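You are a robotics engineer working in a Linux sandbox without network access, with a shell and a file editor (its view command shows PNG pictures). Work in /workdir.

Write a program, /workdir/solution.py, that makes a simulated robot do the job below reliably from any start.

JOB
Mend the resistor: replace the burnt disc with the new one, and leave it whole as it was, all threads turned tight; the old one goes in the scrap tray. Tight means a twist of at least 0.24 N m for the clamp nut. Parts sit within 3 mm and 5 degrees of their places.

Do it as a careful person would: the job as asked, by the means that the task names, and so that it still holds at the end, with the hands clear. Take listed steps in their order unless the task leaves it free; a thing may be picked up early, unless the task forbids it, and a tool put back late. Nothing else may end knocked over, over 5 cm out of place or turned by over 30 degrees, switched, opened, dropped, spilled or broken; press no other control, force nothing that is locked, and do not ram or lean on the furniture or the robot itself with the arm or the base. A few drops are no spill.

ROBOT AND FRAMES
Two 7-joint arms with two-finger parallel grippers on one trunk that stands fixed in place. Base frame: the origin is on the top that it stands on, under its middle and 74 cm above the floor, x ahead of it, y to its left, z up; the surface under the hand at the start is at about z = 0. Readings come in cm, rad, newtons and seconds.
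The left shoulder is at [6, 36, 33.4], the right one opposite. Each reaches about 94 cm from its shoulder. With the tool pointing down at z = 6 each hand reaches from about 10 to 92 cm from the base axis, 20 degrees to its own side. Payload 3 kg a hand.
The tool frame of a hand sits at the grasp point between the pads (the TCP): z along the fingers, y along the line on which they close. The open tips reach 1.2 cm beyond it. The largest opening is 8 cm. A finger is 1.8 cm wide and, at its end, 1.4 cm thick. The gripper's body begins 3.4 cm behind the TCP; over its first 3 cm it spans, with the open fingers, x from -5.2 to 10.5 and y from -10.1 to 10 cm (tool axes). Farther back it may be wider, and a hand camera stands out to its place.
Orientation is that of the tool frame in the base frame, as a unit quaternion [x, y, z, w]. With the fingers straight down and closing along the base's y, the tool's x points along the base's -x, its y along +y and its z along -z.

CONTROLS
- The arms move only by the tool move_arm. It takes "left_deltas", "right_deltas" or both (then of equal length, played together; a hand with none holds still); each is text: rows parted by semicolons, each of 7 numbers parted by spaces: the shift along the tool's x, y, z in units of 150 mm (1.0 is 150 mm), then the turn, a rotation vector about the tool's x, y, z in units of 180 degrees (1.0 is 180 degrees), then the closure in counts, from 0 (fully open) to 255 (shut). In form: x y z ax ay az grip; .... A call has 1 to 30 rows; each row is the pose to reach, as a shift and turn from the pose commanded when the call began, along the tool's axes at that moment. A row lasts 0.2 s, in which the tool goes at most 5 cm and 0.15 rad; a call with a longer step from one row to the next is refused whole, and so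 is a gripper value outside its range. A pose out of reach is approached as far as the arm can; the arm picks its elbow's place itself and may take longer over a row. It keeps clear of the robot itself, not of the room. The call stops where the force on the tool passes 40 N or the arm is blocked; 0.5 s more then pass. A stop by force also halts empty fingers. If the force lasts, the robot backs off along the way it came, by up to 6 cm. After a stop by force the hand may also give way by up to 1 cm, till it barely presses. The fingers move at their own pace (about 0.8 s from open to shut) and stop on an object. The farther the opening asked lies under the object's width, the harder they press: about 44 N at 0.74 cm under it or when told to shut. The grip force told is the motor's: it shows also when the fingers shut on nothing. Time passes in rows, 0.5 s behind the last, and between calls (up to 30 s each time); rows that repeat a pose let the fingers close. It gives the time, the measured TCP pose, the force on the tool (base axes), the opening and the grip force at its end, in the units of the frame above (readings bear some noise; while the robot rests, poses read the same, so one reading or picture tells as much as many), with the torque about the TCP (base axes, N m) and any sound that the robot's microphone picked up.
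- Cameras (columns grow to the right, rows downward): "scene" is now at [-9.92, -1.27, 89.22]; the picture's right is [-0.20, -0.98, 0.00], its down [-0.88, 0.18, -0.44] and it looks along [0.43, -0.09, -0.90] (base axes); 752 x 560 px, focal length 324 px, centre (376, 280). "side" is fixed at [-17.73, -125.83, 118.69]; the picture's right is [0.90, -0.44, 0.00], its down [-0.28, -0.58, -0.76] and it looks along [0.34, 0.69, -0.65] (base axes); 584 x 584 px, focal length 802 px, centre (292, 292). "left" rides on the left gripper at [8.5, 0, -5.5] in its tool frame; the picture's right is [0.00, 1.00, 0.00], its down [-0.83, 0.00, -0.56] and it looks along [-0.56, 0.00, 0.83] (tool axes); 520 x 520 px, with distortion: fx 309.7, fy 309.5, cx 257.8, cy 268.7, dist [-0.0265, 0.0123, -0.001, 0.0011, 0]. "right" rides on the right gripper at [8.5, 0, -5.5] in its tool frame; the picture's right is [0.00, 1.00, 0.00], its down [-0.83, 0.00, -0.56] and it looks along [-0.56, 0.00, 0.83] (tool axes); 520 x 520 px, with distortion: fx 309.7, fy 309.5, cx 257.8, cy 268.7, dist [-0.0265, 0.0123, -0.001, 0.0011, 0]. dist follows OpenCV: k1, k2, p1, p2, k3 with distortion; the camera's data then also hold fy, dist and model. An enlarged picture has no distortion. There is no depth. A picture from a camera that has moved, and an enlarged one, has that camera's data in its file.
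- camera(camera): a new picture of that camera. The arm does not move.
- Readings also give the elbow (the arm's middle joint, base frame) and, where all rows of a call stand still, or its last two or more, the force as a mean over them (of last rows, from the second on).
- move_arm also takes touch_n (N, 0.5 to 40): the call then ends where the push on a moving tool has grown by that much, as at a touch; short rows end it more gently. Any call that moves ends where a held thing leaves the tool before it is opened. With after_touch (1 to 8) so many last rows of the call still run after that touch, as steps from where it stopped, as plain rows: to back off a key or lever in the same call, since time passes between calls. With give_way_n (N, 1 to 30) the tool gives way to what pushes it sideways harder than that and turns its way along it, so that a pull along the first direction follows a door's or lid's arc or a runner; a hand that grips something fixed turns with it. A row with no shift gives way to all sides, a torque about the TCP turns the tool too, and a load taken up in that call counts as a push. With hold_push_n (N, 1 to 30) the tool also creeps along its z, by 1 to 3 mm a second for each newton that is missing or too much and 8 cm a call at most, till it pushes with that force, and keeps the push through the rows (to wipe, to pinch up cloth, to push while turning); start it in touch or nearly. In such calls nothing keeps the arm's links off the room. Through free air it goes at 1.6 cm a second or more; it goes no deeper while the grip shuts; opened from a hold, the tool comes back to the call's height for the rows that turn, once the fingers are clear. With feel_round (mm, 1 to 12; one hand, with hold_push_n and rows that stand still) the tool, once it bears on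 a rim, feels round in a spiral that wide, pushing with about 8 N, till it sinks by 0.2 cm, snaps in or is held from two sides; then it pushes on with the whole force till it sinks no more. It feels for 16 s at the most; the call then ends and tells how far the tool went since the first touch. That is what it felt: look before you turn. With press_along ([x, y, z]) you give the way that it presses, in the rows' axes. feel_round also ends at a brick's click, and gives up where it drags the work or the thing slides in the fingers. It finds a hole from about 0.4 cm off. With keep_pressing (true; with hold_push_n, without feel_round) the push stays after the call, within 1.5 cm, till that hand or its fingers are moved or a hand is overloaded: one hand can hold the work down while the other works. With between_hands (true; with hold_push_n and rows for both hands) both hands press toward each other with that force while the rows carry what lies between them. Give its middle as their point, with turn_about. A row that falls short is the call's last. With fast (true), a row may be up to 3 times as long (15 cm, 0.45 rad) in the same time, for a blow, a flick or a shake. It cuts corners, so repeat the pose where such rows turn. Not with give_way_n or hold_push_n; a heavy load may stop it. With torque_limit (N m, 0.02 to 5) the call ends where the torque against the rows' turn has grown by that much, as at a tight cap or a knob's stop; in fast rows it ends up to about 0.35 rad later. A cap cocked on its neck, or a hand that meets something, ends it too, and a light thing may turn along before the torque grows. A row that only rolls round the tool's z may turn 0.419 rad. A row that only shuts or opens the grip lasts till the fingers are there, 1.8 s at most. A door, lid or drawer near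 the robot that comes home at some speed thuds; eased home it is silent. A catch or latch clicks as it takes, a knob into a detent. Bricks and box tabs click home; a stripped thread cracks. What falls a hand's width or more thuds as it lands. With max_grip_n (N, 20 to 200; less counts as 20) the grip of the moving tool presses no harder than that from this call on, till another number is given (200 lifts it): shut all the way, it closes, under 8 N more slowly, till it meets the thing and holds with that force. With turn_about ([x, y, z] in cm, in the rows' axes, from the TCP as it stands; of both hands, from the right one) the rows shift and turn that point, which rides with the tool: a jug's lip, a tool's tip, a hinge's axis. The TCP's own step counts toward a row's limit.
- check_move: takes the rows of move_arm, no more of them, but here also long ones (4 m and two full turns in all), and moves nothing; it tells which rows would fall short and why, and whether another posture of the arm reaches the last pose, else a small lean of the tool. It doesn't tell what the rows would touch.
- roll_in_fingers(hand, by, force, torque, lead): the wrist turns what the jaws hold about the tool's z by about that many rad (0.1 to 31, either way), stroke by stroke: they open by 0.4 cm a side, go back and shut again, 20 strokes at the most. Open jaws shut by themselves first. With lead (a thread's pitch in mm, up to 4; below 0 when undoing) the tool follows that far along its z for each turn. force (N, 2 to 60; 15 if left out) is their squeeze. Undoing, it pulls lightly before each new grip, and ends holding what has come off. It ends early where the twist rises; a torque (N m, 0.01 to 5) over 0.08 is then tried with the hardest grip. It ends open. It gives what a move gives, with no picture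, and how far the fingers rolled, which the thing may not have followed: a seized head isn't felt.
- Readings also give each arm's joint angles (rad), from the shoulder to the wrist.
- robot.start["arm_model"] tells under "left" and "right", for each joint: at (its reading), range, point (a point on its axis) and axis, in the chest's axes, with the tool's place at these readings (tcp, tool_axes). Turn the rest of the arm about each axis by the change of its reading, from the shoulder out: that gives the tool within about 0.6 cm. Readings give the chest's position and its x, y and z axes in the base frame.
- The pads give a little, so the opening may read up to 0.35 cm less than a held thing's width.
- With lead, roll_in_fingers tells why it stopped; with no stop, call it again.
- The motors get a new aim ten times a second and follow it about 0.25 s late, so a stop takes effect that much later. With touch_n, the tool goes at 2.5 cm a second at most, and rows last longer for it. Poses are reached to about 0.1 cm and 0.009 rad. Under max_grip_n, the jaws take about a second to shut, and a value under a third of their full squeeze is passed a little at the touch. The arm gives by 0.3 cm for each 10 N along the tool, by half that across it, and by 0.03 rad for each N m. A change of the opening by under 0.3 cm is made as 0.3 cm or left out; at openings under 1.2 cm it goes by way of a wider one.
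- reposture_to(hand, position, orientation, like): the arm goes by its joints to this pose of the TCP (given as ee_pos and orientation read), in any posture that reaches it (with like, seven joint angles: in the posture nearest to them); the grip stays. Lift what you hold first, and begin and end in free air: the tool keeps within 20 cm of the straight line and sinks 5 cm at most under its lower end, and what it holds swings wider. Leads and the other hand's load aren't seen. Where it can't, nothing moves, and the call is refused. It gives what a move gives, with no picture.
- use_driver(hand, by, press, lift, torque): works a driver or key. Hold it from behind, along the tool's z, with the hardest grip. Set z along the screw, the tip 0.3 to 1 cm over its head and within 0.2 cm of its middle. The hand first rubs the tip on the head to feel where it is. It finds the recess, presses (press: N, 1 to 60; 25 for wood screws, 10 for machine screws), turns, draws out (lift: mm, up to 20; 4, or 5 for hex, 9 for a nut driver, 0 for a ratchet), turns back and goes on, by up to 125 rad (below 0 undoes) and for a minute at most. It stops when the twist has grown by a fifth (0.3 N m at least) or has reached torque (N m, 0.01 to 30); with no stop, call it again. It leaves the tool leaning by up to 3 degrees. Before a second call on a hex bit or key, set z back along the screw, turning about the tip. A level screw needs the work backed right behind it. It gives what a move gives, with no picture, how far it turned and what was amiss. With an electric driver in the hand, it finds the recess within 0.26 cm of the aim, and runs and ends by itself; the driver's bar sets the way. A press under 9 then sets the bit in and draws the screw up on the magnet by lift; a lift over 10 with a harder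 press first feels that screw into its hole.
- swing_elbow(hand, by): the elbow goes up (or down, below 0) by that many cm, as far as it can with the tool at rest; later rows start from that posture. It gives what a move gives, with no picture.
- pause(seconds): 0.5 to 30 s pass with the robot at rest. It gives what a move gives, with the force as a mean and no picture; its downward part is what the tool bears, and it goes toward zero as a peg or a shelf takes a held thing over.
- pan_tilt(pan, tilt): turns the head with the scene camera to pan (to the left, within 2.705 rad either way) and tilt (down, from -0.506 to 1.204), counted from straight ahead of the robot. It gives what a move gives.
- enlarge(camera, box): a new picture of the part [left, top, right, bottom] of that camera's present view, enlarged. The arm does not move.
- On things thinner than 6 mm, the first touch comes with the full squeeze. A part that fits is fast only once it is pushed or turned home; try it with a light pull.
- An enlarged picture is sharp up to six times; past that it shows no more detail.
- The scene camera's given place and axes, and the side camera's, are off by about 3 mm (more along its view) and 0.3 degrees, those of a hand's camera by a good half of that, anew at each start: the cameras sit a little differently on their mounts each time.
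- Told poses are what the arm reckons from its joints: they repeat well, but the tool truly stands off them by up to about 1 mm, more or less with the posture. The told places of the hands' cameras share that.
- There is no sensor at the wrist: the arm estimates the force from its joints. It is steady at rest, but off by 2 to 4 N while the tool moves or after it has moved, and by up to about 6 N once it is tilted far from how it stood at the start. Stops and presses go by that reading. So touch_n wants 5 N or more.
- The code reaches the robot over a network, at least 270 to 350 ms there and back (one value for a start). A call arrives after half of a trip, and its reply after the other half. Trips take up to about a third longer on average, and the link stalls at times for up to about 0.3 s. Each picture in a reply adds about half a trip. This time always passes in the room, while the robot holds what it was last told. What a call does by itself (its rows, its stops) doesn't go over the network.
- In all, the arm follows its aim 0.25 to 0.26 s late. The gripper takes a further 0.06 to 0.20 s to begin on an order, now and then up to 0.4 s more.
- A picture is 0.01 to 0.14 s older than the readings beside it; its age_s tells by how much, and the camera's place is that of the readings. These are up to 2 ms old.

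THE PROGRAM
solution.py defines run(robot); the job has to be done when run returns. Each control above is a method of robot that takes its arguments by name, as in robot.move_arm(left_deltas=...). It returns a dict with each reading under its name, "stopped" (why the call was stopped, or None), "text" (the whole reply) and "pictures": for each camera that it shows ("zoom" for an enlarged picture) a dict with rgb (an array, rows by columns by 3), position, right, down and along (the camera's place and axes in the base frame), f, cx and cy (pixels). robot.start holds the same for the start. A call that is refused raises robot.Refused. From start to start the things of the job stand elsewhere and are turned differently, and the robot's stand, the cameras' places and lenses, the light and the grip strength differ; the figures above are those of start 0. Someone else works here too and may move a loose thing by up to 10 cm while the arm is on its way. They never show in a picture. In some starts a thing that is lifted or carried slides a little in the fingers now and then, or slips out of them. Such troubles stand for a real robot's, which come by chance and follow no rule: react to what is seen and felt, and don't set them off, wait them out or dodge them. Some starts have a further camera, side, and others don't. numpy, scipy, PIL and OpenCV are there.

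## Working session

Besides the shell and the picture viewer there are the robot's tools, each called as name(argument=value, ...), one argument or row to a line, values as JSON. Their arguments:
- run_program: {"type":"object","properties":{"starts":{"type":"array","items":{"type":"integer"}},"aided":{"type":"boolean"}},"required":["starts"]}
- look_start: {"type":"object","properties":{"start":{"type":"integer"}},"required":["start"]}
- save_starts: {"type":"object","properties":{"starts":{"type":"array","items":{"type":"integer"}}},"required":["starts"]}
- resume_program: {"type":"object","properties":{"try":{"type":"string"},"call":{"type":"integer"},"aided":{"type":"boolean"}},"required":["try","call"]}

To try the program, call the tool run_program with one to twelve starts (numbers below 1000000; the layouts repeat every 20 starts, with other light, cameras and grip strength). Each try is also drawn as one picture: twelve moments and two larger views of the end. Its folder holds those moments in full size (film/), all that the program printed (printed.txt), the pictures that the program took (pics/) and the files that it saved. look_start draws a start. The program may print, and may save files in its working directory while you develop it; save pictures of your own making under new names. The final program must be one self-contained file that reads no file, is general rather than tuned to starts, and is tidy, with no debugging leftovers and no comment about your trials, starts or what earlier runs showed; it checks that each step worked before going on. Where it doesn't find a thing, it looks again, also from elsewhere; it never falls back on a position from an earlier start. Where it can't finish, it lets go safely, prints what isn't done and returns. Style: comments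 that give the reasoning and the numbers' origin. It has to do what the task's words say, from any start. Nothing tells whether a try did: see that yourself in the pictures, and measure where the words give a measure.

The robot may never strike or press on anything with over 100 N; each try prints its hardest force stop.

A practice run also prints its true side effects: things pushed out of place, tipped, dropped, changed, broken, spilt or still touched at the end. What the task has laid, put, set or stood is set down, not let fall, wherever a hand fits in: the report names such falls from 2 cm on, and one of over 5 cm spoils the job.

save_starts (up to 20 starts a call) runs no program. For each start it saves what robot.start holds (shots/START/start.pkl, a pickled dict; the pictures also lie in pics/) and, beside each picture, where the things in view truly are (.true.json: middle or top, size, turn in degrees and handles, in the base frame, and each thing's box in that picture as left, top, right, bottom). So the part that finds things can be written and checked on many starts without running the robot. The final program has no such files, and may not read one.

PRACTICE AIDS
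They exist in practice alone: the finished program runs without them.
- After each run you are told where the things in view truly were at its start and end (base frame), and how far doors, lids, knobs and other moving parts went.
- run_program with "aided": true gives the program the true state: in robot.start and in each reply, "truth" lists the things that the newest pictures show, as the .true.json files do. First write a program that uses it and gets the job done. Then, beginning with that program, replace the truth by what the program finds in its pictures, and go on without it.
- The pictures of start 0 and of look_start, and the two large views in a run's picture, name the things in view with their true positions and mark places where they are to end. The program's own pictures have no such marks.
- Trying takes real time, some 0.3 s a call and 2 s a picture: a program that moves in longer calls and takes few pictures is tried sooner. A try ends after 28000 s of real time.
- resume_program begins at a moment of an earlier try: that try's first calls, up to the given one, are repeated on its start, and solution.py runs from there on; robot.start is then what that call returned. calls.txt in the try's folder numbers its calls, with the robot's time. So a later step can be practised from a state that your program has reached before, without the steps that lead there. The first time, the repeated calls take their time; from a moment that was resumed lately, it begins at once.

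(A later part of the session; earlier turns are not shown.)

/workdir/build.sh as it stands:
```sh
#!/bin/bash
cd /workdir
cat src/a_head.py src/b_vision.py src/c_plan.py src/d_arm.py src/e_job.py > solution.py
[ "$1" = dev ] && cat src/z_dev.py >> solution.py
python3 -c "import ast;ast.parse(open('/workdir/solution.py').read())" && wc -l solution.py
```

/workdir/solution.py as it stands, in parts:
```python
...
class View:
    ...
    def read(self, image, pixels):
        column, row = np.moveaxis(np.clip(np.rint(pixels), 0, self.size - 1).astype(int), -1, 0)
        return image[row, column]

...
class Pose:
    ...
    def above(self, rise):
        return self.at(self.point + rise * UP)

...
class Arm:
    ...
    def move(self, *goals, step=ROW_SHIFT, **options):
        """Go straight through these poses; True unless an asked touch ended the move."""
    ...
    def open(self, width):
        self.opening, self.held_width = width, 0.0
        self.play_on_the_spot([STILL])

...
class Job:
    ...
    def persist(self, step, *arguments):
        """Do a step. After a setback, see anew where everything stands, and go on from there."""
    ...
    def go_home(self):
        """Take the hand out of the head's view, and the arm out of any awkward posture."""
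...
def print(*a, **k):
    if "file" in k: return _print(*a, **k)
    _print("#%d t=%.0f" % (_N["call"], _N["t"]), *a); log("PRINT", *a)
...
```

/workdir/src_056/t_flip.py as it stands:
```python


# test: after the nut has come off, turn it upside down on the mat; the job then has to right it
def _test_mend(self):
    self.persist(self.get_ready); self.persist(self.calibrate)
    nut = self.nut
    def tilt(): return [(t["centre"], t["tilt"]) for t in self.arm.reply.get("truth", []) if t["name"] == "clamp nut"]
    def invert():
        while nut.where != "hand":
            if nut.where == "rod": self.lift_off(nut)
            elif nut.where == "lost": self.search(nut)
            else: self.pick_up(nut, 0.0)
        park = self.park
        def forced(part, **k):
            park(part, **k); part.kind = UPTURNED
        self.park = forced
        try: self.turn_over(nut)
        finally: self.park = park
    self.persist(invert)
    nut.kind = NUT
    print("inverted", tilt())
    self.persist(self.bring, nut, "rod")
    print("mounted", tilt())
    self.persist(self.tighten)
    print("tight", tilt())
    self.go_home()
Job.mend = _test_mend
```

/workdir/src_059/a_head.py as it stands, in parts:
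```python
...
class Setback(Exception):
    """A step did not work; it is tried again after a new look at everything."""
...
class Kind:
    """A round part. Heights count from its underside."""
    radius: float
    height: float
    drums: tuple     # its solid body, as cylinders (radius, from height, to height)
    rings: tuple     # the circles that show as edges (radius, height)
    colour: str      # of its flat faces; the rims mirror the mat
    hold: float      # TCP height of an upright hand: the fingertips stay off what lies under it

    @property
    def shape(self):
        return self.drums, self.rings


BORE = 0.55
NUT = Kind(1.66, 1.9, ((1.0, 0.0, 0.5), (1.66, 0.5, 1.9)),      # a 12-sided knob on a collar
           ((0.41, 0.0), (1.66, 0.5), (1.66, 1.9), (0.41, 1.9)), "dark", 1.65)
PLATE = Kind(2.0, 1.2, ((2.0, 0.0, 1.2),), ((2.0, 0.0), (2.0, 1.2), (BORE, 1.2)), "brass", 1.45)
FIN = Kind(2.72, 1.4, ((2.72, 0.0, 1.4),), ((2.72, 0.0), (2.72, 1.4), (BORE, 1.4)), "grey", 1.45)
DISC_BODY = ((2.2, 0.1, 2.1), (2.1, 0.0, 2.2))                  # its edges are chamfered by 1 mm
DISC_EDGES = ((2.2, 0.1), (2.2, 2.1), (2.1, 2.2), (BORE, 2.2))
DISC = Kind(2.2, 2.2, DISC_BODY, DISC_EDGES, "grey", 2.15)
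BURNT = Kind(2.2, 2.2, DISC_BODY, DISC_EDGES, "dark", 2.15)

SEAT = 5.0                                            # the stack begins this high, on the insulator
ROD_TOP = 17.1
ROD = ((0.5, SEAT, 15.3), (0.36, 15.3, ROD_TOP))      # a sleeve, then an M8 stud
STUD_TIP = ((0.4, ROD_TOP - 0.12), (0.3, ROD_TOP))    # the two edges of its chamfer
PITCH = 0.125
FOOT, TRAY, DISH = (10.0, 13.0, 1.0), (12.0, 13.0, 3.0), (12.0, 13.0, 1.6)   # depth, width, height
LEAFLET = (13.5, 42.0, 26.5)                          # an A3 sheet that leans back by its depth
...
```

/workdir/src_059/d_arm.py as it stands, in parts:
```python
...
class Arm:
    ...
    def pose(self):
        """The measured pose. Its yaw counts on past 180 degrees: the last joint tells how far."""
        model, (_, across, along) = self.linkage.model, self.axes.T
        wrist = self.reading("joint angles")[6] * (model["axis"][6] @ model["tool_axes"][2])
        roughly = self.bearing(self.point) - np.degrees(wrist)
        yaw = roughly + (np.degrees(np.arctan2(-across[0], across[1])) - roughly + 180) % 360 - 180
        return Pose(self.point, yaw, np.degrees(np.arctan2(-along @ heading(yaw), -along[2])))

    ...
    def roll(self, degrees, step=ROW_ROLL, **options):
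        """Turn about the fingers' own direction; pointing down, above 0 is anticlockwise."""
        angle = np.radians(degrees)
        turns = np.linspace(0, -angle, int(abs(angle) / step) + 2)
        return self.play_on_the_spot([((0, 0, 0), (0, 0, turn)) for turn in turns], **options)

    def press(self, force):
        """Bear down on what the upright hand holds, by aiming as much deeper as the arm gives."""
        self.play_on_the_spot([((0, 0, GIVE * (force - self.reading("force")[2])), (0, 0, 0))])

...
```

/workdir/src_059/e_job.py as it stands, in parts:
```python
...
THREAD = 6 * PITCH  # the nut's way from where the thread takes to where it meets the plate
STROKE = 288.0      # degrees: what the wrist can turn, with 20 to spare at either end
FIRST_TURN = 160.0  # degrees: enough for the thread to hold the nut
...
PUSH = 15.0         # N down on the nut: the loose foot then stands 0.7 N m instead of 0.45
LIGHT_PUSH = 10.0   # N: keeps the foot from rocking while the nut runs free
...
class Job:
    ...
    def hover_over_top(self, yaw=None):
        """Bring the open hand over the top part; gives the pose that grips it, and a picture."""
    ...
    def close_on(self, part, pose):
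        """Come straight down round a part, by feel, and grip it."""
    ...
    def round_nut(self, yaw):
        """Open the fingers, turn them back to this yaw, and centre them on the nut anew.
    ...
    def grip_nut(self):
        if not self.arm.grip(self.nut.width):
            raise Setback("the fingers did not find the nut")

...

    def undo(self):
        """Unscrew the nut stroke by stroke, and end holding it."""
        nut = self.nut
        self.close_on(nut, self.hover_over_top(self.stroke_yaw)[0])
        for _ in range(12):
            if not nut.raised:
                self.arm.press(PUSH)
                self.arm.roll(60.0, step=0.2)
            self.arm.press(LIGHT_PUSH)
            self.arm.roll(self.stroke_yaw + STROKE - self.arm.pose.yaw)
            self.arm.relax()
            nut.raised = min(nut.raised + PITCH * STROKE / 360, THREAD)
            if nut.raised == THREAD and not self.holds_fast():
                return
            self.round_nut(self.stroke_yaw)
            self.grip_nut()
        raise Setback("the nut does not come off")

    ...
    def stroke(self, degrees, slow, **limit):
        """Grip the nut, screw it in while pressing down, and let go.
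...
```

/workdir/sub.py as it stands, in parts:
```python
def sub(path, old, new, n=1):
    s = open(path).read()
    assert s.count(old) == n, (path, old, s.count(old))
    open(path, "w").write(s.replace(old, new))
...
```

```bash
cd /workdir && sed -n 262,372p src/e_job.py; ls runs | tail -8; cat runs/060*/printed.txt | cut -c1-260 | tail -40; cat runs/061*/printed.txt | cut -c1-260 | tail -40
```

```text
        for near, reach in ((flat(part.base), 13.0), (MIDDLE, 45.0)):
            if np.linalg.norm(near - self.rod) < reach and self.fell_on_rod(part):
                return
            for view in self.overviews(near, reach + 3):
                for fit in sightings(view, part.kind, near, reach, part.ways_to_lie):
                    if self.may_be(part, fit, view):
                        part.where, part.base, part.axis = "mat", fit.base, fit.axis
                        return
        raise Setback(f"the {part.name} could not be found")

    def may_be(self, part, fit, view):
        """Whether a sighting from afar can be the lost part, and not another one or a chance fit.

        Of a tumbled nut's many outlines, one or another fits the foot or the leaflet's print.
        """
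        taken = any(np.linalg.norm(flat(fit.base - other.base)) < 2.0
                    for other in self.parts if other.where in ("mat", "tray"))
        credible = (fit.axis[2] > 0.5 or self.floor_under(fit.base) == FLOOR
                    or view.share_of("mat", fit.base + circle(part.width)) > 0.5)
        return on_mat(fit.base, part.kind.radius) and credible and not taken

    def shows_on_rod(self, kind, height):
        """Look whether a part of this kind lies at this height on the rod."""
        seat = self.rod + UP * height
        seen = sightings(self.arm.look(seat, 5.0), kind, seat, 1.0)
        return bool(seen) and abs(seen[0].base[2] - height) < 0.3

    def fell_on_rod(self, part):
        """Look whether the part lies in its place on the rod, and note it if so."""
        raised = THREAD if part is self.nut else 0.0
        pose = self.pose_at_rod(part, self.top)
        self.arm.travel(pose.at_height(TRAVEL))
        if self.shows_on_rod(part.kind, self.top + raised):
            part.where, part.raised = "rod", raised
            self.stack.append(part)
        else:
            part.bad_yaws += (pose.yaw,)      # the next look is from another side
        return part.where == "rod"

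    # ---- Choosing poses ----

    def lookout(self, pose, place):
        """Where the hand stops to look before it goes down; drawn back, to see past a held part."""
        above = pose.above(HOVER) if place == "mat" else pose.at_height(TRAVEL)
        back = (7.0 if pose.lean > 0 else 2.0) if self.held else 0.0
        return Pose(above.point + back * heading(pose.yaw), pose.yaw, max(pose.lean, 0.0))

    def visit(self, pose, place):
        """The way to a pose by its lookout, and straight up again."""
        lookout, above = self.lookout(pose, place), pose.above(HOVER)
        down = [lookout.toward(above, 0.5), above, above.toward(pose, 0.5), pose]
        up = [pose.toward(pose.at_height(TRAVEL + 3), k / 6) for k in range(1, 7)]
        return self.arm.way_to(lookout) + down + up

    def grips(self, part, base, lean, ahead=0.0):
        """Poses from all sides that hold the part at this place, or that far toward the hand."""
        return [Pose(base + part.hold(lean) + ahead * heading(yaw), yaw, lean)
                for yaw in self.stroke_yaw + np.arange(-15, 315, 15) if part.squares_with(yaw)]

    def best_of(self, poses, part, place, room=CLEAR):
        """The pose with most room for hand and joints; None if the hand can't get in and out."""
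        ways = [self.visit(pose, place) for pose in poses]
        yaws = np.array([pose.yaw for pose in poses])
        angles, solids = self.arm.reading("joint angles"), self.solids(part, stack=place != "rod")
        gap, leeway = self.arm.linkage.rehearse(angles, ways, part.width + PLAY, solids)
        # Room beyond 1 cm and 0.5 rad is worth nothing more; then the shortest turn decides.
        merit = np.minimum(gap, 1) + np.sqrt(np.clip(leeway, 0, 0.5)) - (leeway < 0.01)
        merit -= np.abs(yaws - self.arm.pose.yaw) / 1000
        merit -= 0.4 * sum(np.abs(yaws - bad) < 20 for bad in part.bad_yaws)
        free = (gap > room[0]) & (leeway > room[1])
        for best in np.argsort(-merit):
            if free[best] and self.arm.can_follow(ways[best]):
                return poses[best]
        return None

    def pose_at_rod(self, part, seat):
        if part is self.nut:
            return Pose(self.rod + UP * seat + part.hold(0.0), self.stroke_yaw + STROKE)
        pose = self.best_of(self.grips(part, self.rod + UP * seat, part.lean_at(seat)), part, "rod")
        if pose is None:
            raise Setback("the hand cannot get at the rod")
        return pose

    def free_spot(self, part, next_lean):
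        """A pose that sets the held part on bare mat, where it can be taken up with that lean."""
        spots = self.rod + grid(30.0, 3.0)
        shunned = self.solids() + [post(spot, 0.0, 0.0) for spot in self.bad_spots]
        gaps = np.min([solid.level_gap(spots) for solid in shunned], axis=0)
        spots = spots[(gaps > part.kind.radius + 3.5) & (spots[:, 0] > NEAR_ROBOT)]
        # Best near the resistor, but where the hand still gets at it after somebody has pushed it
        # aside. For that it has to be 17 cm from the other arm's column and 7 cm from the leaflet.
        own, other = (np.linalg.norm(spots - flat(arm.shoulder), axis=1)
                      for arm in (self.arm, self.idle_arm))
        lacks = [FOLDED - own, own + PUSHED - STRETCHED,
                 17 + PUSHED - other, 7 + PUSHED - self.leaflet[0].level_gap(spots)]
        cramped = np.maximum(lacks, 0).sum(axis=0)
        spots = spots[np.argsort(np.linalg.norm(spots - self.rod, axis=1) + 4 * cramped)]
        for room, spot in product((ROOMY, CLEAR), spots[:80]):
            pose = self.best_of(self.grips(part, spot, part.lean), part, "mat", room)
            anew = self.grips(part, spot, next_lean)
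            if pose and (next_lean == part.lean or self.best_of(anew, part, "mat", room)):
                return pose
        raise Setback(f"there is no room for the {part.name}")

    # ---- Taking ----

    def hover_over_top(self, yaw=None):
        """Bring the open hand over the top part; gives the pose that grips it, and a picture."""
        part = self.stack[-1]
        pose = self.pose_at_rod(part, self.top - part.kind.height + part.raised)
        pose = Pose(pose.point, pose.yaw if yaw is None else yaw, pose.lean)
059_start19
059_start3
059_start5
059_start7
059_start8
059_start9
060_start3
061_start3
begin [([31.0, -5.5, 6.1], -90.0, 0), ([31.0, -5.5, 17.3], 53.0, 0)] p [30.94 -5.52 18.  ] F [-0.8  1.   0.1] T [-0.27  0.15  0.04] w 3.2  []
press [([31.0, -5.5, 6.1], -90.0, 0), ([31.0, -5.5, 17.3], 53.0, 0)] p [30.94 -5.52 18.  ] F [-3.3 -1.6  8.2] T [-0.31  0.2   0.05] w 3.2  []
undo 8 [([31.1, -5.5, 6.1], -87.0, 0), ([31.1, -5.5, 17.3], 58.0, 0)] p [31.02 -5.51 17.98] F [-4.1 -1.8  6.8] T [-0.18  0.04 -0.6 ] w 3.2  []
undo 8 [([31.1, -5.6, 6.1], -81.0, 0), ([31.1, -5.5, 17.3], 64.0, 0)] p [31.03 -5.55 17.95] F [-1.9 -2.8  7.7] T [ 0.06  0.15 -0.57] w 3.21  []
undo 8 [([31.1, -5.6, 6.1], -81.0, 0), ([31.1, -5.5, 17.3], 64.0, 0)] p [30.94 -5.52 17.94] F [-2.9 -1.7  4.6] T [-0.09  0.19 -0.59] w 3.32  []
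undo 8 [([31.1, -5.6, 6.1], -81.0, 0), ([31.1, -5.5, 17.3], 64.0, 0)] p [30.96 -5.56 17.91] F [-0.7 -1.6  3.1] T [-0.03  0.06 -0.37] w 3.33  []
undo 8 [([31.1, -5.6, 6.1], -81.0, 0), ([31.1, -5.5, 17.3], 64.0, 0)] p [30.91 -5.53 17.88] F [-1.2 -1.6  4. ] T [-0.06  0.24 -0.13] w 3.28  []
undo 8 [([31.1, -5.6, 6.1], -81.0, 0), ([31.1, -5.5, 17.3], 64.0, 0)] p [30.97 -5.6  17.83] F [ 0.  -0.1  3. ] T [-0.18  0.27 -0.44] w 3.2  []
relax [([31.1, -5.6, 6.1], -80.0, 0), ([31.1, -5.5, 17.3], 64.0, 0)] p [30.99 -5.6  17.83] F [ 0.3 -0.3  0.2] T [ 0.15  0.18 -0.52] w 3.2  []
undo 8 unpressed [([31.1, -5.6, 6.1], -74.0, 0), ([31.1, -5.6, 17.3], 71.0, 0)] p [30.95 -5.62 17.82] F [-0.2  1.   0.2] T [-0.04  0.3  -0.48] w 3.2  []
undo 8 unpressed [([31.1, -5.6, 6.1], -66.0, 0), ([31.0, -5.6, 17.3], 79.0, 0)] p [30.95 -5.66 17.84] F [-1.   0.3 -0.3] T [-0.13  0.17 -0.37] w 3.2  []
undo 8 unpressed [([31.1, -5.6, 6.1], -58.0, 0), ([31.0, -5.5, 17.3], 87.0, 0)] p [30.95 -5.61 17.84] F [-0.3  0.6  0.4] T [-0.04  0.19 -0.31] w 3.2  []
press [([31.1, -5.6, 6.1], -58.0, 0), ([31.0, -5.5, 17.3], 87.0, 0)] p [30.95 -5.61 17.84] F [-2.4 -1.9  8.3] T [-0.06  0.23 -0.26] w 3.2  []
in 12 [([31.1, -5.6, 6.1], -58.0, 0), ([31.0, -5.5, 17.3], 75.0, 0)] p [30.95 -5.58 17.82] F [-1.2 -2.9  7.7] T [-0.02  0.4   0.15] w 3.2  []
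in 12 [([31.1, -5.6, 6.1], -58.0, 0), ([31.0, -5.5, 17.3], 63.0, 0)] p [30.95 -5.56 17.82] F [-3.2 -3.2  8.6] T [0.08 0.11 0.04] w 3.2  []
in 12 [([31.1, -5.6, 6.1], -58.0, 0), ([31.0, -5.5, 17.3], 51.0, 0)] p [30.95 -5.55 17.81] F [-1.6 -0.3  7.7] T [ 0.09  0.27 -0.02] w 3.2  []
in 12 [([31.1, -5.6, 6.1], -58.0, 0), ([31.0, -5.5, 17.3], 39.0, 0)] p [30.96 -5.54 17.81] F [-1.  -0.1  5.6] T [ 0.06  0.29 -0.05] w 3.2  []
in 12 [([31.1, -5.6, 6.1], -58.0, 0), ([31.0, -5.5, 17.3], 27.0, 0)] p [30.98 -5.53 17.8 ] F [-2.   0.7  9.1] T [0.06 0.02 0.01] w 3.2  []
in 12 [([31.1, -5.6, 6.1], -58.0, 0), ([31.0, -5.5, 17.3], 16.0, 0)] p [30.99 -5.53 17.79] F [-3.8 -0.8  7.1] T [ 0.52 -0.31  0.13] w 3.2  []
in 12 [([31.1, -5.6, 6.1], -58.0, 0), ([31.0, -5.5, 17.3], 4.0, 0)] p [31.01 -5.52 17.79] F [-3.4  0.7  6.7] T [ 0.22 -0.38  0.07] w 3.2  []
in 12 [([31.1, -5.6, 6.1], -58.0, 0), ([31.0, -5.5, 17.3], -8.0, 0)] p [31.02 -5.51 17.79] F [-4.   1.8  6.6] T [ 0.15 -0.32  0.12] w 3.2  []
undo 40 [([31.1, -5.6, 6.1], -58.0, 0), ([31.0, -5.5, 17.3], 32.0, 0)] p [30.98 -5.54 17.8 ] F [-3.3 -0.3  8.1] T [ 0.09  0.15 -0.04] w 3.2  []
undo 40 [([31.1, -5.6, 6.1], -58.0, 0), ([31.0, -5.5, 17.3], 72.0, 0)] p [30.97 -5.58 17.81] F [-2.4 -2.4  7. ] T [0.16 0.27 0.02] w 3.2  []
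undo 40 [([31.1, -5.6, 6.1], -58.0, 0), ([31.1, -5.5, 17.3], 112.0, 0)] p [30.98 -5.59 17.82] F [-1.9 -3.3  9.5] T [ 0.17  0.36 -0.01] w 3.2  []
begin [([31.0, -5.5, 6.1], -90.0, 0), ([31.0, -5.5, 17.3], 53.0, 0)] z 18.0 Fz 0.1 Tz 0.04 
True
pull [([31.0, -5.5, 6.1], -90.0, 0), ([31.0, -5.5, 17.3], 53.0, 0)] z 18.0 Fz -0.4 Tz -0.01 stopped in row 3 (ri
dropped 3 mm [([31.0, -5.5, 6.1], -90.0, 0), ([31.0, -5.5, 17.3], 53.0, 0)] z 18.05 Fz -0.6 Tz 0.17 
False
pull [([31.0, -5.5, 6.1], -90.0, 0), ([30.9, -5.5, 17.9], 52.0, 0)] z 18.7 Fz -0.4 Tz -0.03 
dropped 3 mm [([31.0, -5.5, 6.1], -90.0, 0), ([31.0, -5.5, 17.3], 52.0, 0)] z 18.03 Fz 0.6 Tz -0.16 
True
pull [([31.0, -5.5, 6.1], -90.0, 0), ([31.0, -5.5, 17.3], 52.0, 0)] z 18.04 Fz 0.5 Tz -0.16 stopped in row 4 (ri
dropped 3 mm [([31.0, -5.5, 6.1], -90.0, 0), ([31.0, -5.5, 17.3], 52.0, 0)] z 17.92 Fz 0.7 Tz 0.03 
False
pull [([31.0, -5.5, 6.1], -90.0, 0), ([31.0, -5.5, 17.9], 52.0, 0)] z 18.51 Fz 0.1 Tz 0.0 
set down [([31.0, -5.6, 6.1], -90.0, 0), ([31.0, -5.5, 17.3], 54.0, 0)] z 17.93 Fz 0.7 Tz 0.05 
undo 12 [([31.0, -5.6, 6.1], -86.0, 0), ([31.0, -5.6, 17.3], 59.0, 0)] z 17.92 Fz -0.7 Tz -0.55 
False
pull [([31.1, -5.6, 6.1], -86.0, 0), ([31.1, -5.6, 17.9], 60.0, 1)] z 18.54 Fz -1.3 Tz -0.02 
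```

```bash
cd /workdir && cat sub.py && python3 - <<'EOF'
from sub import *
sub(E, '''    def undo(self):
        """Unscrew the nut stroke by stroke, and end holding it."""
        nut = self.nut
        self.close_on(nut, self.hover_over_top(self.stroke_yaw)[0])
        for _ in range(12):
            if not nut.raised:
                self.arm.press(PUSH)
                self.arm.roll(60.0, step=0.2)
            self.arm.press(LIGHT_PUSH)
            self.arm.roll(self.stroke_yaw + STROKE - self.arm.pose.yaw)
''', '''    @property
    def wind_up(self):
        """By how many degrees the nut is screwed in before an undoing stroke.

        Let go at the thread's very start, it jams if undone from there, and drags the foot round.
        """
        return FIRST_TURN if self.nut.raised == THREAD else 0.0

    def undo(self):
        """Unscrew the nut stroke by stroke, and end holding it."""
        nut = self.nut
        self.close_on(nut, self.hover_over_top(self.stroke_yaw + self.wind_up)[0])
        for _ in range(12):
            if not nut.raised:
                self.arm.press(PUSH)
                self.arm.roll(60.0, step=0.2)
            self.arm.press(LIGHT_PUSH)
            if self.wind_up:
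                self.arm.roll(-self.wind_up)
            self.arm.roll(self.stroke_yaw + STROKE - self.arm.pose.yaw)
''')
sub(E, '''            self.round_nut(self.stroke_yaw)
            self.grip_nut()
        raise Setback("the nut does not come off")''', '''            self.round_nut(self.stroke_yaw + self.wind_up)
            self.grip_nut()
        raise Setback("the nut does not come off")''')
EOF
cat src/z_dev.py; cat src/t_flip.py
```

```text
def sub(path, old, new, n=1):
    s = open(path).read()
    assert s.count(old) == n, (path, old, s.count(old))
    open(path, "w").write(s.replace(old, new))
A, E, C, H, V = "src/d_arm.py", "src/e_job.py", "src/c_plan.py", "src/a_head.py", "src/b_vision.py"


# ---- development logging (not in the final program) ----
import pickle, time, traceback, os
from PIL import Image
np.set_printoptions(precision=2, suppress=True, linewidth=200)
_LOG = []
_N = {"call": 0, "t": 0.0, "truth": None, "pic": 0}
def log(*a):
    with open("log.txt", "a") as f: print(*a, file=f)
class _Proxy:
    def __init__(s, robot): s._r = robot; s.start = robot.start; s.Refused = robot.Refused
    def __getattr__(s, name):
        fn = getattr(s._r, name)
        def call(**kw):
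            r = fn(**kw); _N["call"] += 1
            if "t" in r: _N["t"] = r["t"]
            short = {k: (v if not k.endswith("deltas") else "%d rows" % (v.count(";") + 1)) for k, v in kw.items()}
            h = "left" if "left_deltas" in kw else "right"
            extra = [l for l in r["text"].split("\n") if not l.startswith(("left", "right", "chest", "head", "t:", "stopped"))]
            if h + "_ee_pos" in r:
                log("  #%d %.1f %s %s p%s F%s Tz %s w%s j%s %s %s" % (_N["call"], _N["t"], name, short, r[h + "_ee_pos"], r[h + "_force"], r[h + "_ft_torque"][2], r[h + "_gripper_width"], np.array(r[h + "_joint angles"]), r["stopped"] or "", extra or ""))
            else:
                log("  #%d %s %s %s" % (_N["call"], name, short, r["text"][:150] if name == "check_move" else ""))
            if r.get("truth"):
                log("     truth", "; ".join("%s %s %s t%s" % (t["name"], t.get("centre"), t.get("yaw"), t.get("tilt")) for t in r["truth"] if "centre" in t and t["name"] != "leaflet"))
            if r.get("pictures", {}).get("zoom"):
                pickle.dump(dict(pic=r["pictures"]["zoom"], truth=r.get("truth")), open("p%03d.pkl" % _N["call"], "wb"))
            return r
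        return call
def _trace(cls, names):
    for n in names:
        def wrap(fn, n=n):
            def inner(self, *a, **k):
                if n == "bring":
                    log("#%d t=%.0f" % (_N["call"], _N["t"]))
                log("%s(%s)" % (n, ", ".join(getattr(x, "name", None) or (str(x) if not callable(x) else "fn") for x in a)))
                out = fn(self, *a, **k)
                if n in ("calibrate",): log("   rod", self.rod.round(3).tolist(), "camera error", self.arm.camera_error.round(3).tolist())
                elif n == "measure_rod": log("   rod", self.rod.round(3).tolist())
                elif n == "survey": log("   ", self.foot, self.tray, self.dish, self.leaflet[0])
                elif n in ("locate", "search"): log("   ->", a[0].where, a[0].base, a[0].axis)
                elif n in ("fit_stack", "hover_over_top"): pass
                elif out is not None and not isinstance(out, View): log("   %s ->" % n, out)
                return out
            return inner
        if hasattr(cls, n): setattr(cls, n, wrap(getattr(cls, n)))
_trace(Job, "bring survey calibrate measure_rod locate search fell_on_rod shows_on_rod go_home free_the_hand pose_at_rod free_spot burnt_is_on_top close_on lift_off pick_up set_down park scrap measure_grip slide_on stroke comes_tight mount holds_fast undo start_thread tighten check_top".split())
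AUDIT = False
_tighten = Job.tighten
def _audited(self):
    _tighten(self)
    if AUDIT and self.arm.reply.get("truth"):
        def yaws():
            T = self.arm.reply["truth"]
            return [[t["yaw"] for t in T if t["name"] == n and abs(t["centre"][2] - z) < 0.5][:1] for n, z in (("clamp nut", 16.5), ("blue disc", 6.1))]
        log("AUDIT begins")
        self.arm.move(self.pose_at_rod(self.nut, 15.6), touch_n=6)
        a = yaws(); self.grip_nut(); self.arm.roll(-22, step=0.05); b = yaws()
        print("audit (nut, foot) before", a, "after a free 22 degree turn", b)
        self.arm.open(4.7); self.arm.move(self.arm.pose.at_height(TRAVEL))
Job.tighten = _audited
_refine = refine
def refine(view, shape, *a, **k):
    out = _refine(view, shape, *a, **k)
    if shape[1] is STUD_TIP or (k.get("hinge") is not None and k["hinge"] is not UP): log("     refine", out.base.round(3).tolist(), out.axis.round(3).tolist(), round(out.share, 2))
    return out
_fit_near = fit_near
def fit_near(view, shape, *a, **k):
    out = _fit_near(view, shape, *a, **k)
    if len(a) < 4 or a[3][2] != 0 or out[0].share > 0.8: log("     fits", a[3] if len(a) > 3 else "", [(f.base.round(3).tolist(), round(f.share, 2)) for f in out[:2]])
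    return out
_print = print
def print(*a, **k):
    if "file" in k: return _print(*a, **k)
    _print("#%d t=%.0f" % (_N["call"], _N["t"]), *a); log("PRINT", *a)
_run = run
def run(robot):
    try: _run(_Proxy(robot))
    except Exception: print(traceback.format_exc()[-1500:])
    print("end")


# test: after the nut has come off, tumble it on the mat; the job then has to find and right it
def _test_mend(self):
    self.persist(self.get_ready); self.persist(self.calibrate)
    nut, arm = self.nut, self.arm
    rng = np.random.default_rng(int(abs(self.robot.start["right_ee_pos"][0] * 100 + self.rod[0] * 1000)))
    def tilt(): return [(t["centre"], t["tilt"]) for t in arm.reply.get("truth", []) if t["name"] == "clamp nut"]
    def tumble(times):
        self.bring(nut, "mat")
        for k in range(times):
            while nut.where != "hand":
                if nut.where == "lost":
                    self.search(nut); continue
                if k == 0 and nut.axis[2] > 0.5:
                    poses = self.grips(nut, nut.base, FULL_LEAN)
                    pose = self.best_of(poses, nut, "mat")
                    if pose is None: self.pick_up(nut, 0.0); self.park(nut, FULL_LEAN); continue
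                    arm.opening = nut.width + PLAY
                    arm.travel(self.lookout(pose, "mat")); self.locate(nut)
                    self.close_on(nut, pose.at(nut.base + nut.hold(1))); nut.where = "hand"; nut.lean = BACK_LEAN
                else:
                    nut.axis = -nut.axis if abs(nut.axis[2]) < 0.5 else nut.axis
                    pose = self.best_of(self.grips(nut, nut.base, 0.0), nut, "mat")
                    arm.opening = nut.width + PLAY
                    arm.travel(self.lookout(pose, "mat"))
                    self.close_on(nut, pose.at(nut.base + nut.hold(1))); nut.where = "hand"
            # set it down at some random place, as if it had been dropped there
            for _ in range(200):
                spot = np.array([rng.uniform(15, 62), rng.uniform(-45, 25), 0.0])
                if min(s.level_gap(spot) for s in self.solids()) < 4: continue
                poses = self.grips(nut, spot, nut.lean)
                pose = self.best_of([poses[i] for i in rng.permutation(len(poses))[:4]], nut, "mat", ROOMY if _ < 60 else CLEAR)
                if pose and (k == times - 1 or np.linalg.norm(spot - flat(arm.shoulder)) < 65): break
            arm.travel(self.lookout(pose, "mat"))
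            self.set_down(nut, pose)
            print("tumbled", nut.axis, tilt())
    self.persist(tumble, int(rng.integers(1, 3)))
    nut.where, nut.base, nut.axis = "lost", flat(nut.base) + [4, 5, 0], UP
    print("BEGIN", tilt())
    self.persist(self.bring, nut, "rod")
    print("mounted", tilt())
    self.go_home()
Job.mend = _test_mend
```

```bash
cd /workdir && cat > src/t_drop.py <<'EOF'

# test: the nut is dropped back on the stud three times after it has come off
_undo = Job.undo
_drops = [0.0, 0.8, 0.3]
def _dropping_undo(self):
    def state(tag):
        T = self.arm.reply.get("truth") or []
        print(tag, [(t["centre"], t["yaw"], t["tilt"]) for t in T if t["name"] == "clamp nut" or (t["name"] == "blue disc" and t["centre"][2] < 7)])
    _undo(self); state("undone")
    if _drops:
        self.arm.move(self.arm.pose.above(_drops.pop() - 0.6), touch_n=6)
        self.arm.open(4.7); state("dropped")
        self.stack.pop(); self.nut.where = "hand"
        raise Setback("test drop")
Job.undo = _dropping_undo
def _test_mend(self):
    self.persist(self.get_ready); self.persist(self.calibrate)
    self.persist(self.bring, self.nut, "mat")
    self.go_home()
Job.mend = _test_mend
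EOF
./build.sh dev && cat src/t_drop.py >> solution.py && python3 -c "import ast;ast.parse(open('solution.py').read())"
```

```text
1521 solution.py
```

run_program(
  starts=[3,8,12,17],
  aided=true,
)

```text
start 3: the program ran to its end; ended at 312 s after 152 calls; force stops 0; side effects: none; picture: runs/062_start3/film.png
truly, at the start (base frame, cm): blue disc middle [31.0, -5.5, 6.1], turned -90.0 degrees; cooling fin middle [31.0, -5.5, 7.9], turned -90.0 degrees; new disc middle [22.0, 13.3, 1.5], turned -30.0 degrees; cooling fin middle [31.0, -5.5, 11.5], turned -90.0 degrees; blue disc middle [31.0, -5.5, 13.3], turned -90.0 degrees; brass pressure plate middle [31.0, -5.5, 15.0], turned -90.0 degrees; clamp nut middle [31.0, -5.5, 16.5], turned -90.0 degrees; burnt disc middle [31.0, -5.5, 9.7], turned -90.0 degrees; pulse scrap top [33.0, -34.5, 0.4], turned -90.0 degrees; leaflet middle [56.2, -4.7, 13.3], turned -94.0 degrees; scrap tray middle [33.0, -34.5, 1.5], turned -90.0 degrees; resistor foot middle [31.0, -5.5, 8.5], turned -90.0 degrees
truly, at the end (base frame, cm): blue disc middle [31.0, -5.5, 6.1], turned -90.0 degrees; cooling fin middle [31.0, -5.5, 7.9], turned -90.0 degrees; new disc middle [22.0, 13.3, 1.5], turned -30.0 degrees; cooling fin middle [31.0, -5.5, 11.5], turned -90.0 degrees; blue disc middle [31.0, -5.5, 13.3], turned -90.0 degrees; brass pressure plate middle [31.0, -5.5, 15.0], turned -90.0 degrees; clamp nut middle [31.0, 24.6, 1.0], turned 72.0 degrees; burnt disc middle [31.0, -5.5, 9.7], turned -90.0 degrees; pulse scrap top [33.0, -34.5, 0.4], turned -90.0 degrees
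#72 t=138 undone [([31.0, -5.5, 6.1], -90.0, 0), ([30.9, -5.5, 18.0], 51.0, 0)]
#74 t=141 dropped [([31.0, -5.5, 6.1], -90.0, 0), ([31.0, -5.5, 17.3], 51.0, 0)]
#74 t=141 Setback: test drop.
#94 t=187 undone [([31.0, -5.5, 6.1], -90.0, 0), ([31.0, -5.5, 17.9], 179.0, 0)]
#96 t=189 dropped [([31.0, -5.5, 6.1], -90.0, 0), ([31.0, -5.5, 17.3], 179.0, 0)]
#96 t=189 Setback: test drop.
#116 t=236 undone [([31.0, -5.5, 6.1], -90.0, 0), ([31.0, -5.4, 17.9], -54.0, 0)]
#118 t=239 dropped [([31.0, -5.5, 6.1], -90.0, 0), ([31.0, -5.5, 17.3], -54.0, 0)]
#118 t=239 Setback: test drop.
#138 t=284 undone [([31.0, -5.5, 6.1], -90.0, 0), ([31.0, -5.5, 17.8], 74.0, 0)]
#152 t=312 The resistor is mended, and the burnt disc is in the scrap tray.
#152 t=312 end

start 8: the program ran to its end; ended at 313 s after 152 calls; force stops 0; side effects: none; picture: runs/062_start8/film.png
truly, at the start (base frame, cm): blue disc middle [26.0, 4.5, 6.1], turned -90.0 degrees; cooling fin middle [26.0, 4.5, 7.9], turned -90.0 degrees; new disc middle [25.9, 23.1, 1.5], turned 12.0 degrees; cooling fin middle [26.0, 4.5, 11.5], turned -90.0 degrees; blue disc middle [26.0, 4.5, 13.3], turned -90.0 degrees; brass pressure plate middle [26.0, 4.5, 15.0], turned -90.0 degrees; clamp nut middle [26.0, 4.5, 16.5], turned -90.0 degrees; burnt disc middle [26.0, 4.5, 9.7], turned -90.0 degrees; pulse scrap top [28.0, -24.5, 0.4], turned -90.0 degrees; leaflet middle [56.3, 3.8, 13.3], turned -93.0 degrees; spares dish middle [25.9, 23.1, 0.8], turned -78.0 degrees
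truly, at the end (base frame, cm): blue disc middle [26.2, 4.4, 6.1], turned -89.0 degrees; cooling fin middle [26.2, 4.4, 7.9], turned -89.0 degrees; new disc middle [25.9, 23.1, 1.5], turned 12.0 degrees; cooling fin middle [26.2, 4.4, 11.5], turned -89.0 degrees; blue disc middle [26.2, 4.5, 13.3], turned -88.0 degrees; brass pressure plate middle [26.2, 4.5, 15.0], turned -88.0 degrees; clamp nut middle [35.2, -7.5, 1.0], turned -6.0 degrees; burnt disc middle [26.2, 4.4, 9.7], turned -89.0 degrees; pulse scrap top [28.0, -24.5, 0.4], turned -90.0 degrees
#72 t=139 undone [([26.2, 4.5, 6.1], -88.0, 0), ([26.2, 4.5, 17.9], 64.0, 0)]
#74 t=141 dropped [([26.2, 4.5, 6.1], -88.0, 0), ([26.2, 4.5, 17.3], 64.0, 0)]
#74 t=141 Setback: test drop.
#94 t=188 undone [([26.2, 4.5, 6.1], -88.0, 0), ([26.2, 4.5, 17.9], -167.0, 0)]
#96 t=191 dropped [([26.2, 4.5, 6.1], -88.0, 0), ([26.2, 4.5, 17.3], -167.0, 0)]
#96 t=191 Setback: test drop.
#116 t=237 undone [([26.2, 4.5, 6.1], -88.0, 0), ([26.2, 4.4, 17.9], -41.0, 1)]
#118 t=240 dropped [([26.2, 4.4, 6.1], -89.0, 0), ([26.1, 4.4, 17.3], -41.0, 0)]
#118 t=240 Setback: test drop.
#138 t=285 undone [([26.2, 4.4, 6.1], -89.0, 0), ([26.2, 4.5, 17.8], 87.0, 0)]
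#152 t=313 The resistor is mended, and the burnt disc is in the scrap tray.
#152 t=313 end

start 12: the program ran to its end; ended at 307 s after 152 calls; force stops 0; side effects: none; picture: runs/062_start12/film.png
truly, at the start (base frame, cm): blue disc middle [31.0, -5.5, 6.1], turned -90.0 degrees; cooling fin middle [31.0, -5.5, 7.9], turned -90.0 degrees; new disc middle [35.1, 17.8, 1.5], turned 14.0 degrees; cooling fin middle [31.0, -5.5, 11.5], turned -90.0 degrees; blue disc middle [31.0, -5.5, 13.3], turned -90.0 degrees; brass pressure plate middle [31.0, -5.5, 15.0], turned -90.0 degrees; clamp nut middle [31.0, -5.5, 16.5], turned -90.0 degrees; burnt disc middle [31.0, -5.5, 9.7], turned -90.0 degrees; pulse scrap top [33.0, -34.5, 0.4], turned -90.0 degrees; leaflet middle [59.5, -10.2, 13.3], turned -94.0 degrees; scrap tray middle [33.0, -34.5, 1.5], turned -90.0 degrees; spares dish middle [35.1, 17.8, 0.8], turned -76.0 degrees; resistor foot middle [31.0, -5.5, 8.5], turned -90.0 degrees
truly, at the end (base frame, cm): blue disc middle [31.0, -5.5, 6.1], turned -90.0 degrees; cooling fin middle [31.0, -5.5, 7.9], turned -90.0 degrees; new disc middle [35.1, 17.8, 1.5], turned 14.0 degrees; cooling fin middle [31.1, -5.5, 11.5], turned -90.0 degrees; blue disc middle [31.1, -5.5, 13.3], turned -90.0 degrees; brass pressure plate middle [31.1, -5.5, 15.0], turned -90.0 degrees; clamp nut middle [22.1, 3.5, 1.0], turned 27.0 degrees; burnt disc middle [31.0, -5.5, 9.7], turned -90.0 degrees; pulse scrap top [33.0, -34.5, 0.4], turned -90.0 degrees
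#72 t=139 undone [([31.0, -5.5, 6.1], -90.0, 0), ([31.1, -5.5, 17.8], 51.0, 0)]
#74 t=141 dropped [([31.0, -5.5, 6.1], -90.0, 0), ([31.0, -5.5, 17.3], 52.0, 0)]
#74 t=141 Setback: test drop.
#94 t=188 undone [([31.0, -5.5, 6.1], -90.0, 0), ([31.1, -5.5, 17.9], 180.0, 0)]
#96 t=190 dropped [([31.0, -5.5, 6.1], -90.0, 0), ([31.0, -5.5, 17.3], 180.0, 0)]
#96 t=190 Setback: test drop.
#116 t=235 undone [([31.0, -5.5, 6.1], -90.0, 0), ([31.1, -5.5, 17.8], -54.0, 0)]
#118 t=238 dropped [([31.0, -5.5, 6.1], -90.0, 0), ([31.0, -5.5, 17.3], -54.0, 0)]
#118 t=238 Setback: test drop.
#138 t=283 undone [([31.0, -5.5, 6.1], -90.0, 0), ([31.0, -5.5, 17.9], 75.0, 1)]
#152 t=307 The resistor is mended, and the burnt disc is in the scrap tray.
#152 t=307 end

start 17: the program ran to its end; ended at 306 s after 152 calls; force stops 0; side effects: none; picture: runs/062_start17/film.png
truly, at the start (base frame, cm): blue disc middle [31.0, -5.5, 6.1], turned -90.0 degrees; cooling fin middle [31.0, -5.5, 7.9], turned -90.0 degrees; new disc middle [27.3, 23.6, 1.5], turned -3.0 degrees; cooling fin middle [31.0, -5.5, 11.5], turned -90.0 degrees; blue disc middle [31.0, -5.5, 13.3], turned -90.0 degrees; brass pressure plate middle [31.0, -5.5, 15.0], turned -90.0 degrees; clamp nut middle [31.0, -5.5, 16.5], turned -90.0 degrees; burnt disc middle [31.0, -5.5, 9.7], turned -90.0 degrees; pulse scrap top [33.0, -34.5, 0.4], turned -90.0 degrees; leaflet middle [54.1, -11.7, 13.3], turned -90.0 degrees; scrap tray middle [33.0, -34.5, 1.5], turned -90.0 degrees; resistor foot middle [31.0, -5.5, 8.5], turned -90.0 degrees
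truly, at the end (base frame, cm): blue disc middle [31.2, -5.6, 6.1], turned -88.0 degrees; cooling fin middle [31.2, -5.6, 7.9], turned -88.0 degrees; new disc middle [27.3, 23.6, 1.5], turned -3.0 degrees; cooling fin middle [31.2, -5.6, 11.5], turned -88.0 degrees; blue disc middle [31.2, -5.6, 13.3], turned -88.0 degrees; brass pressure plate middle [31.3, -5.6, 15.0], turned -88.0 degrees; clamp nut middle [19.2, 3.4, 1.0], turned 71.0 degrees; burnt disc middle [31.2, -5.6, 9.7], turned -88.0 degrees; pulse scrap top [33.0, -34.5, 0.4], turned -90.0 degrees
#72 t=136 undone [([31.2, -5.6, 6.1], -88.0, 0), ([31.2, -5.6, 17.9], 51.0, 0)]
#74 t=138 dropped [([31.2, -5.6, 6.1], -88.0, 0), ([31.2, -5.6, 17.3], 51.0, 0)]
#74 t=138 Setback: test drop.
#94 t=184 undone [([31.2, -5.6, 6.1], -88.0, 0), ([31.2, -5.6, 17.9], 179.0, 1)]
#96 t=186 dropped [([31.2, -5.6, 6.1], -88.0, 0), ([31.2, -5.6, 17.3], 179.0, 0)]
#96 t=186 Setback: test drop.
#116 t=232 undone [([31.2, -5.6, 6.1], -88.0, 0), ([31.2, -5.6, 17.9], -54.0, 0)]
#118 t=234 dropped [([31.2, -5.6, 6.1], -88.0, 0), ([31.2, -5.6, 17.3], -54.0, 0)]
#118 t=234 Setback: test drop.
#138 t=280 undone [([31.2, -5.6, 6.1], -88.0, 0), ([31.2, -5.6, 17.9], 74.0, 0)]
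#152 t=306 The resistor is mended, and the burnt disc is in the scrap tray.
#152 t=306 end
```

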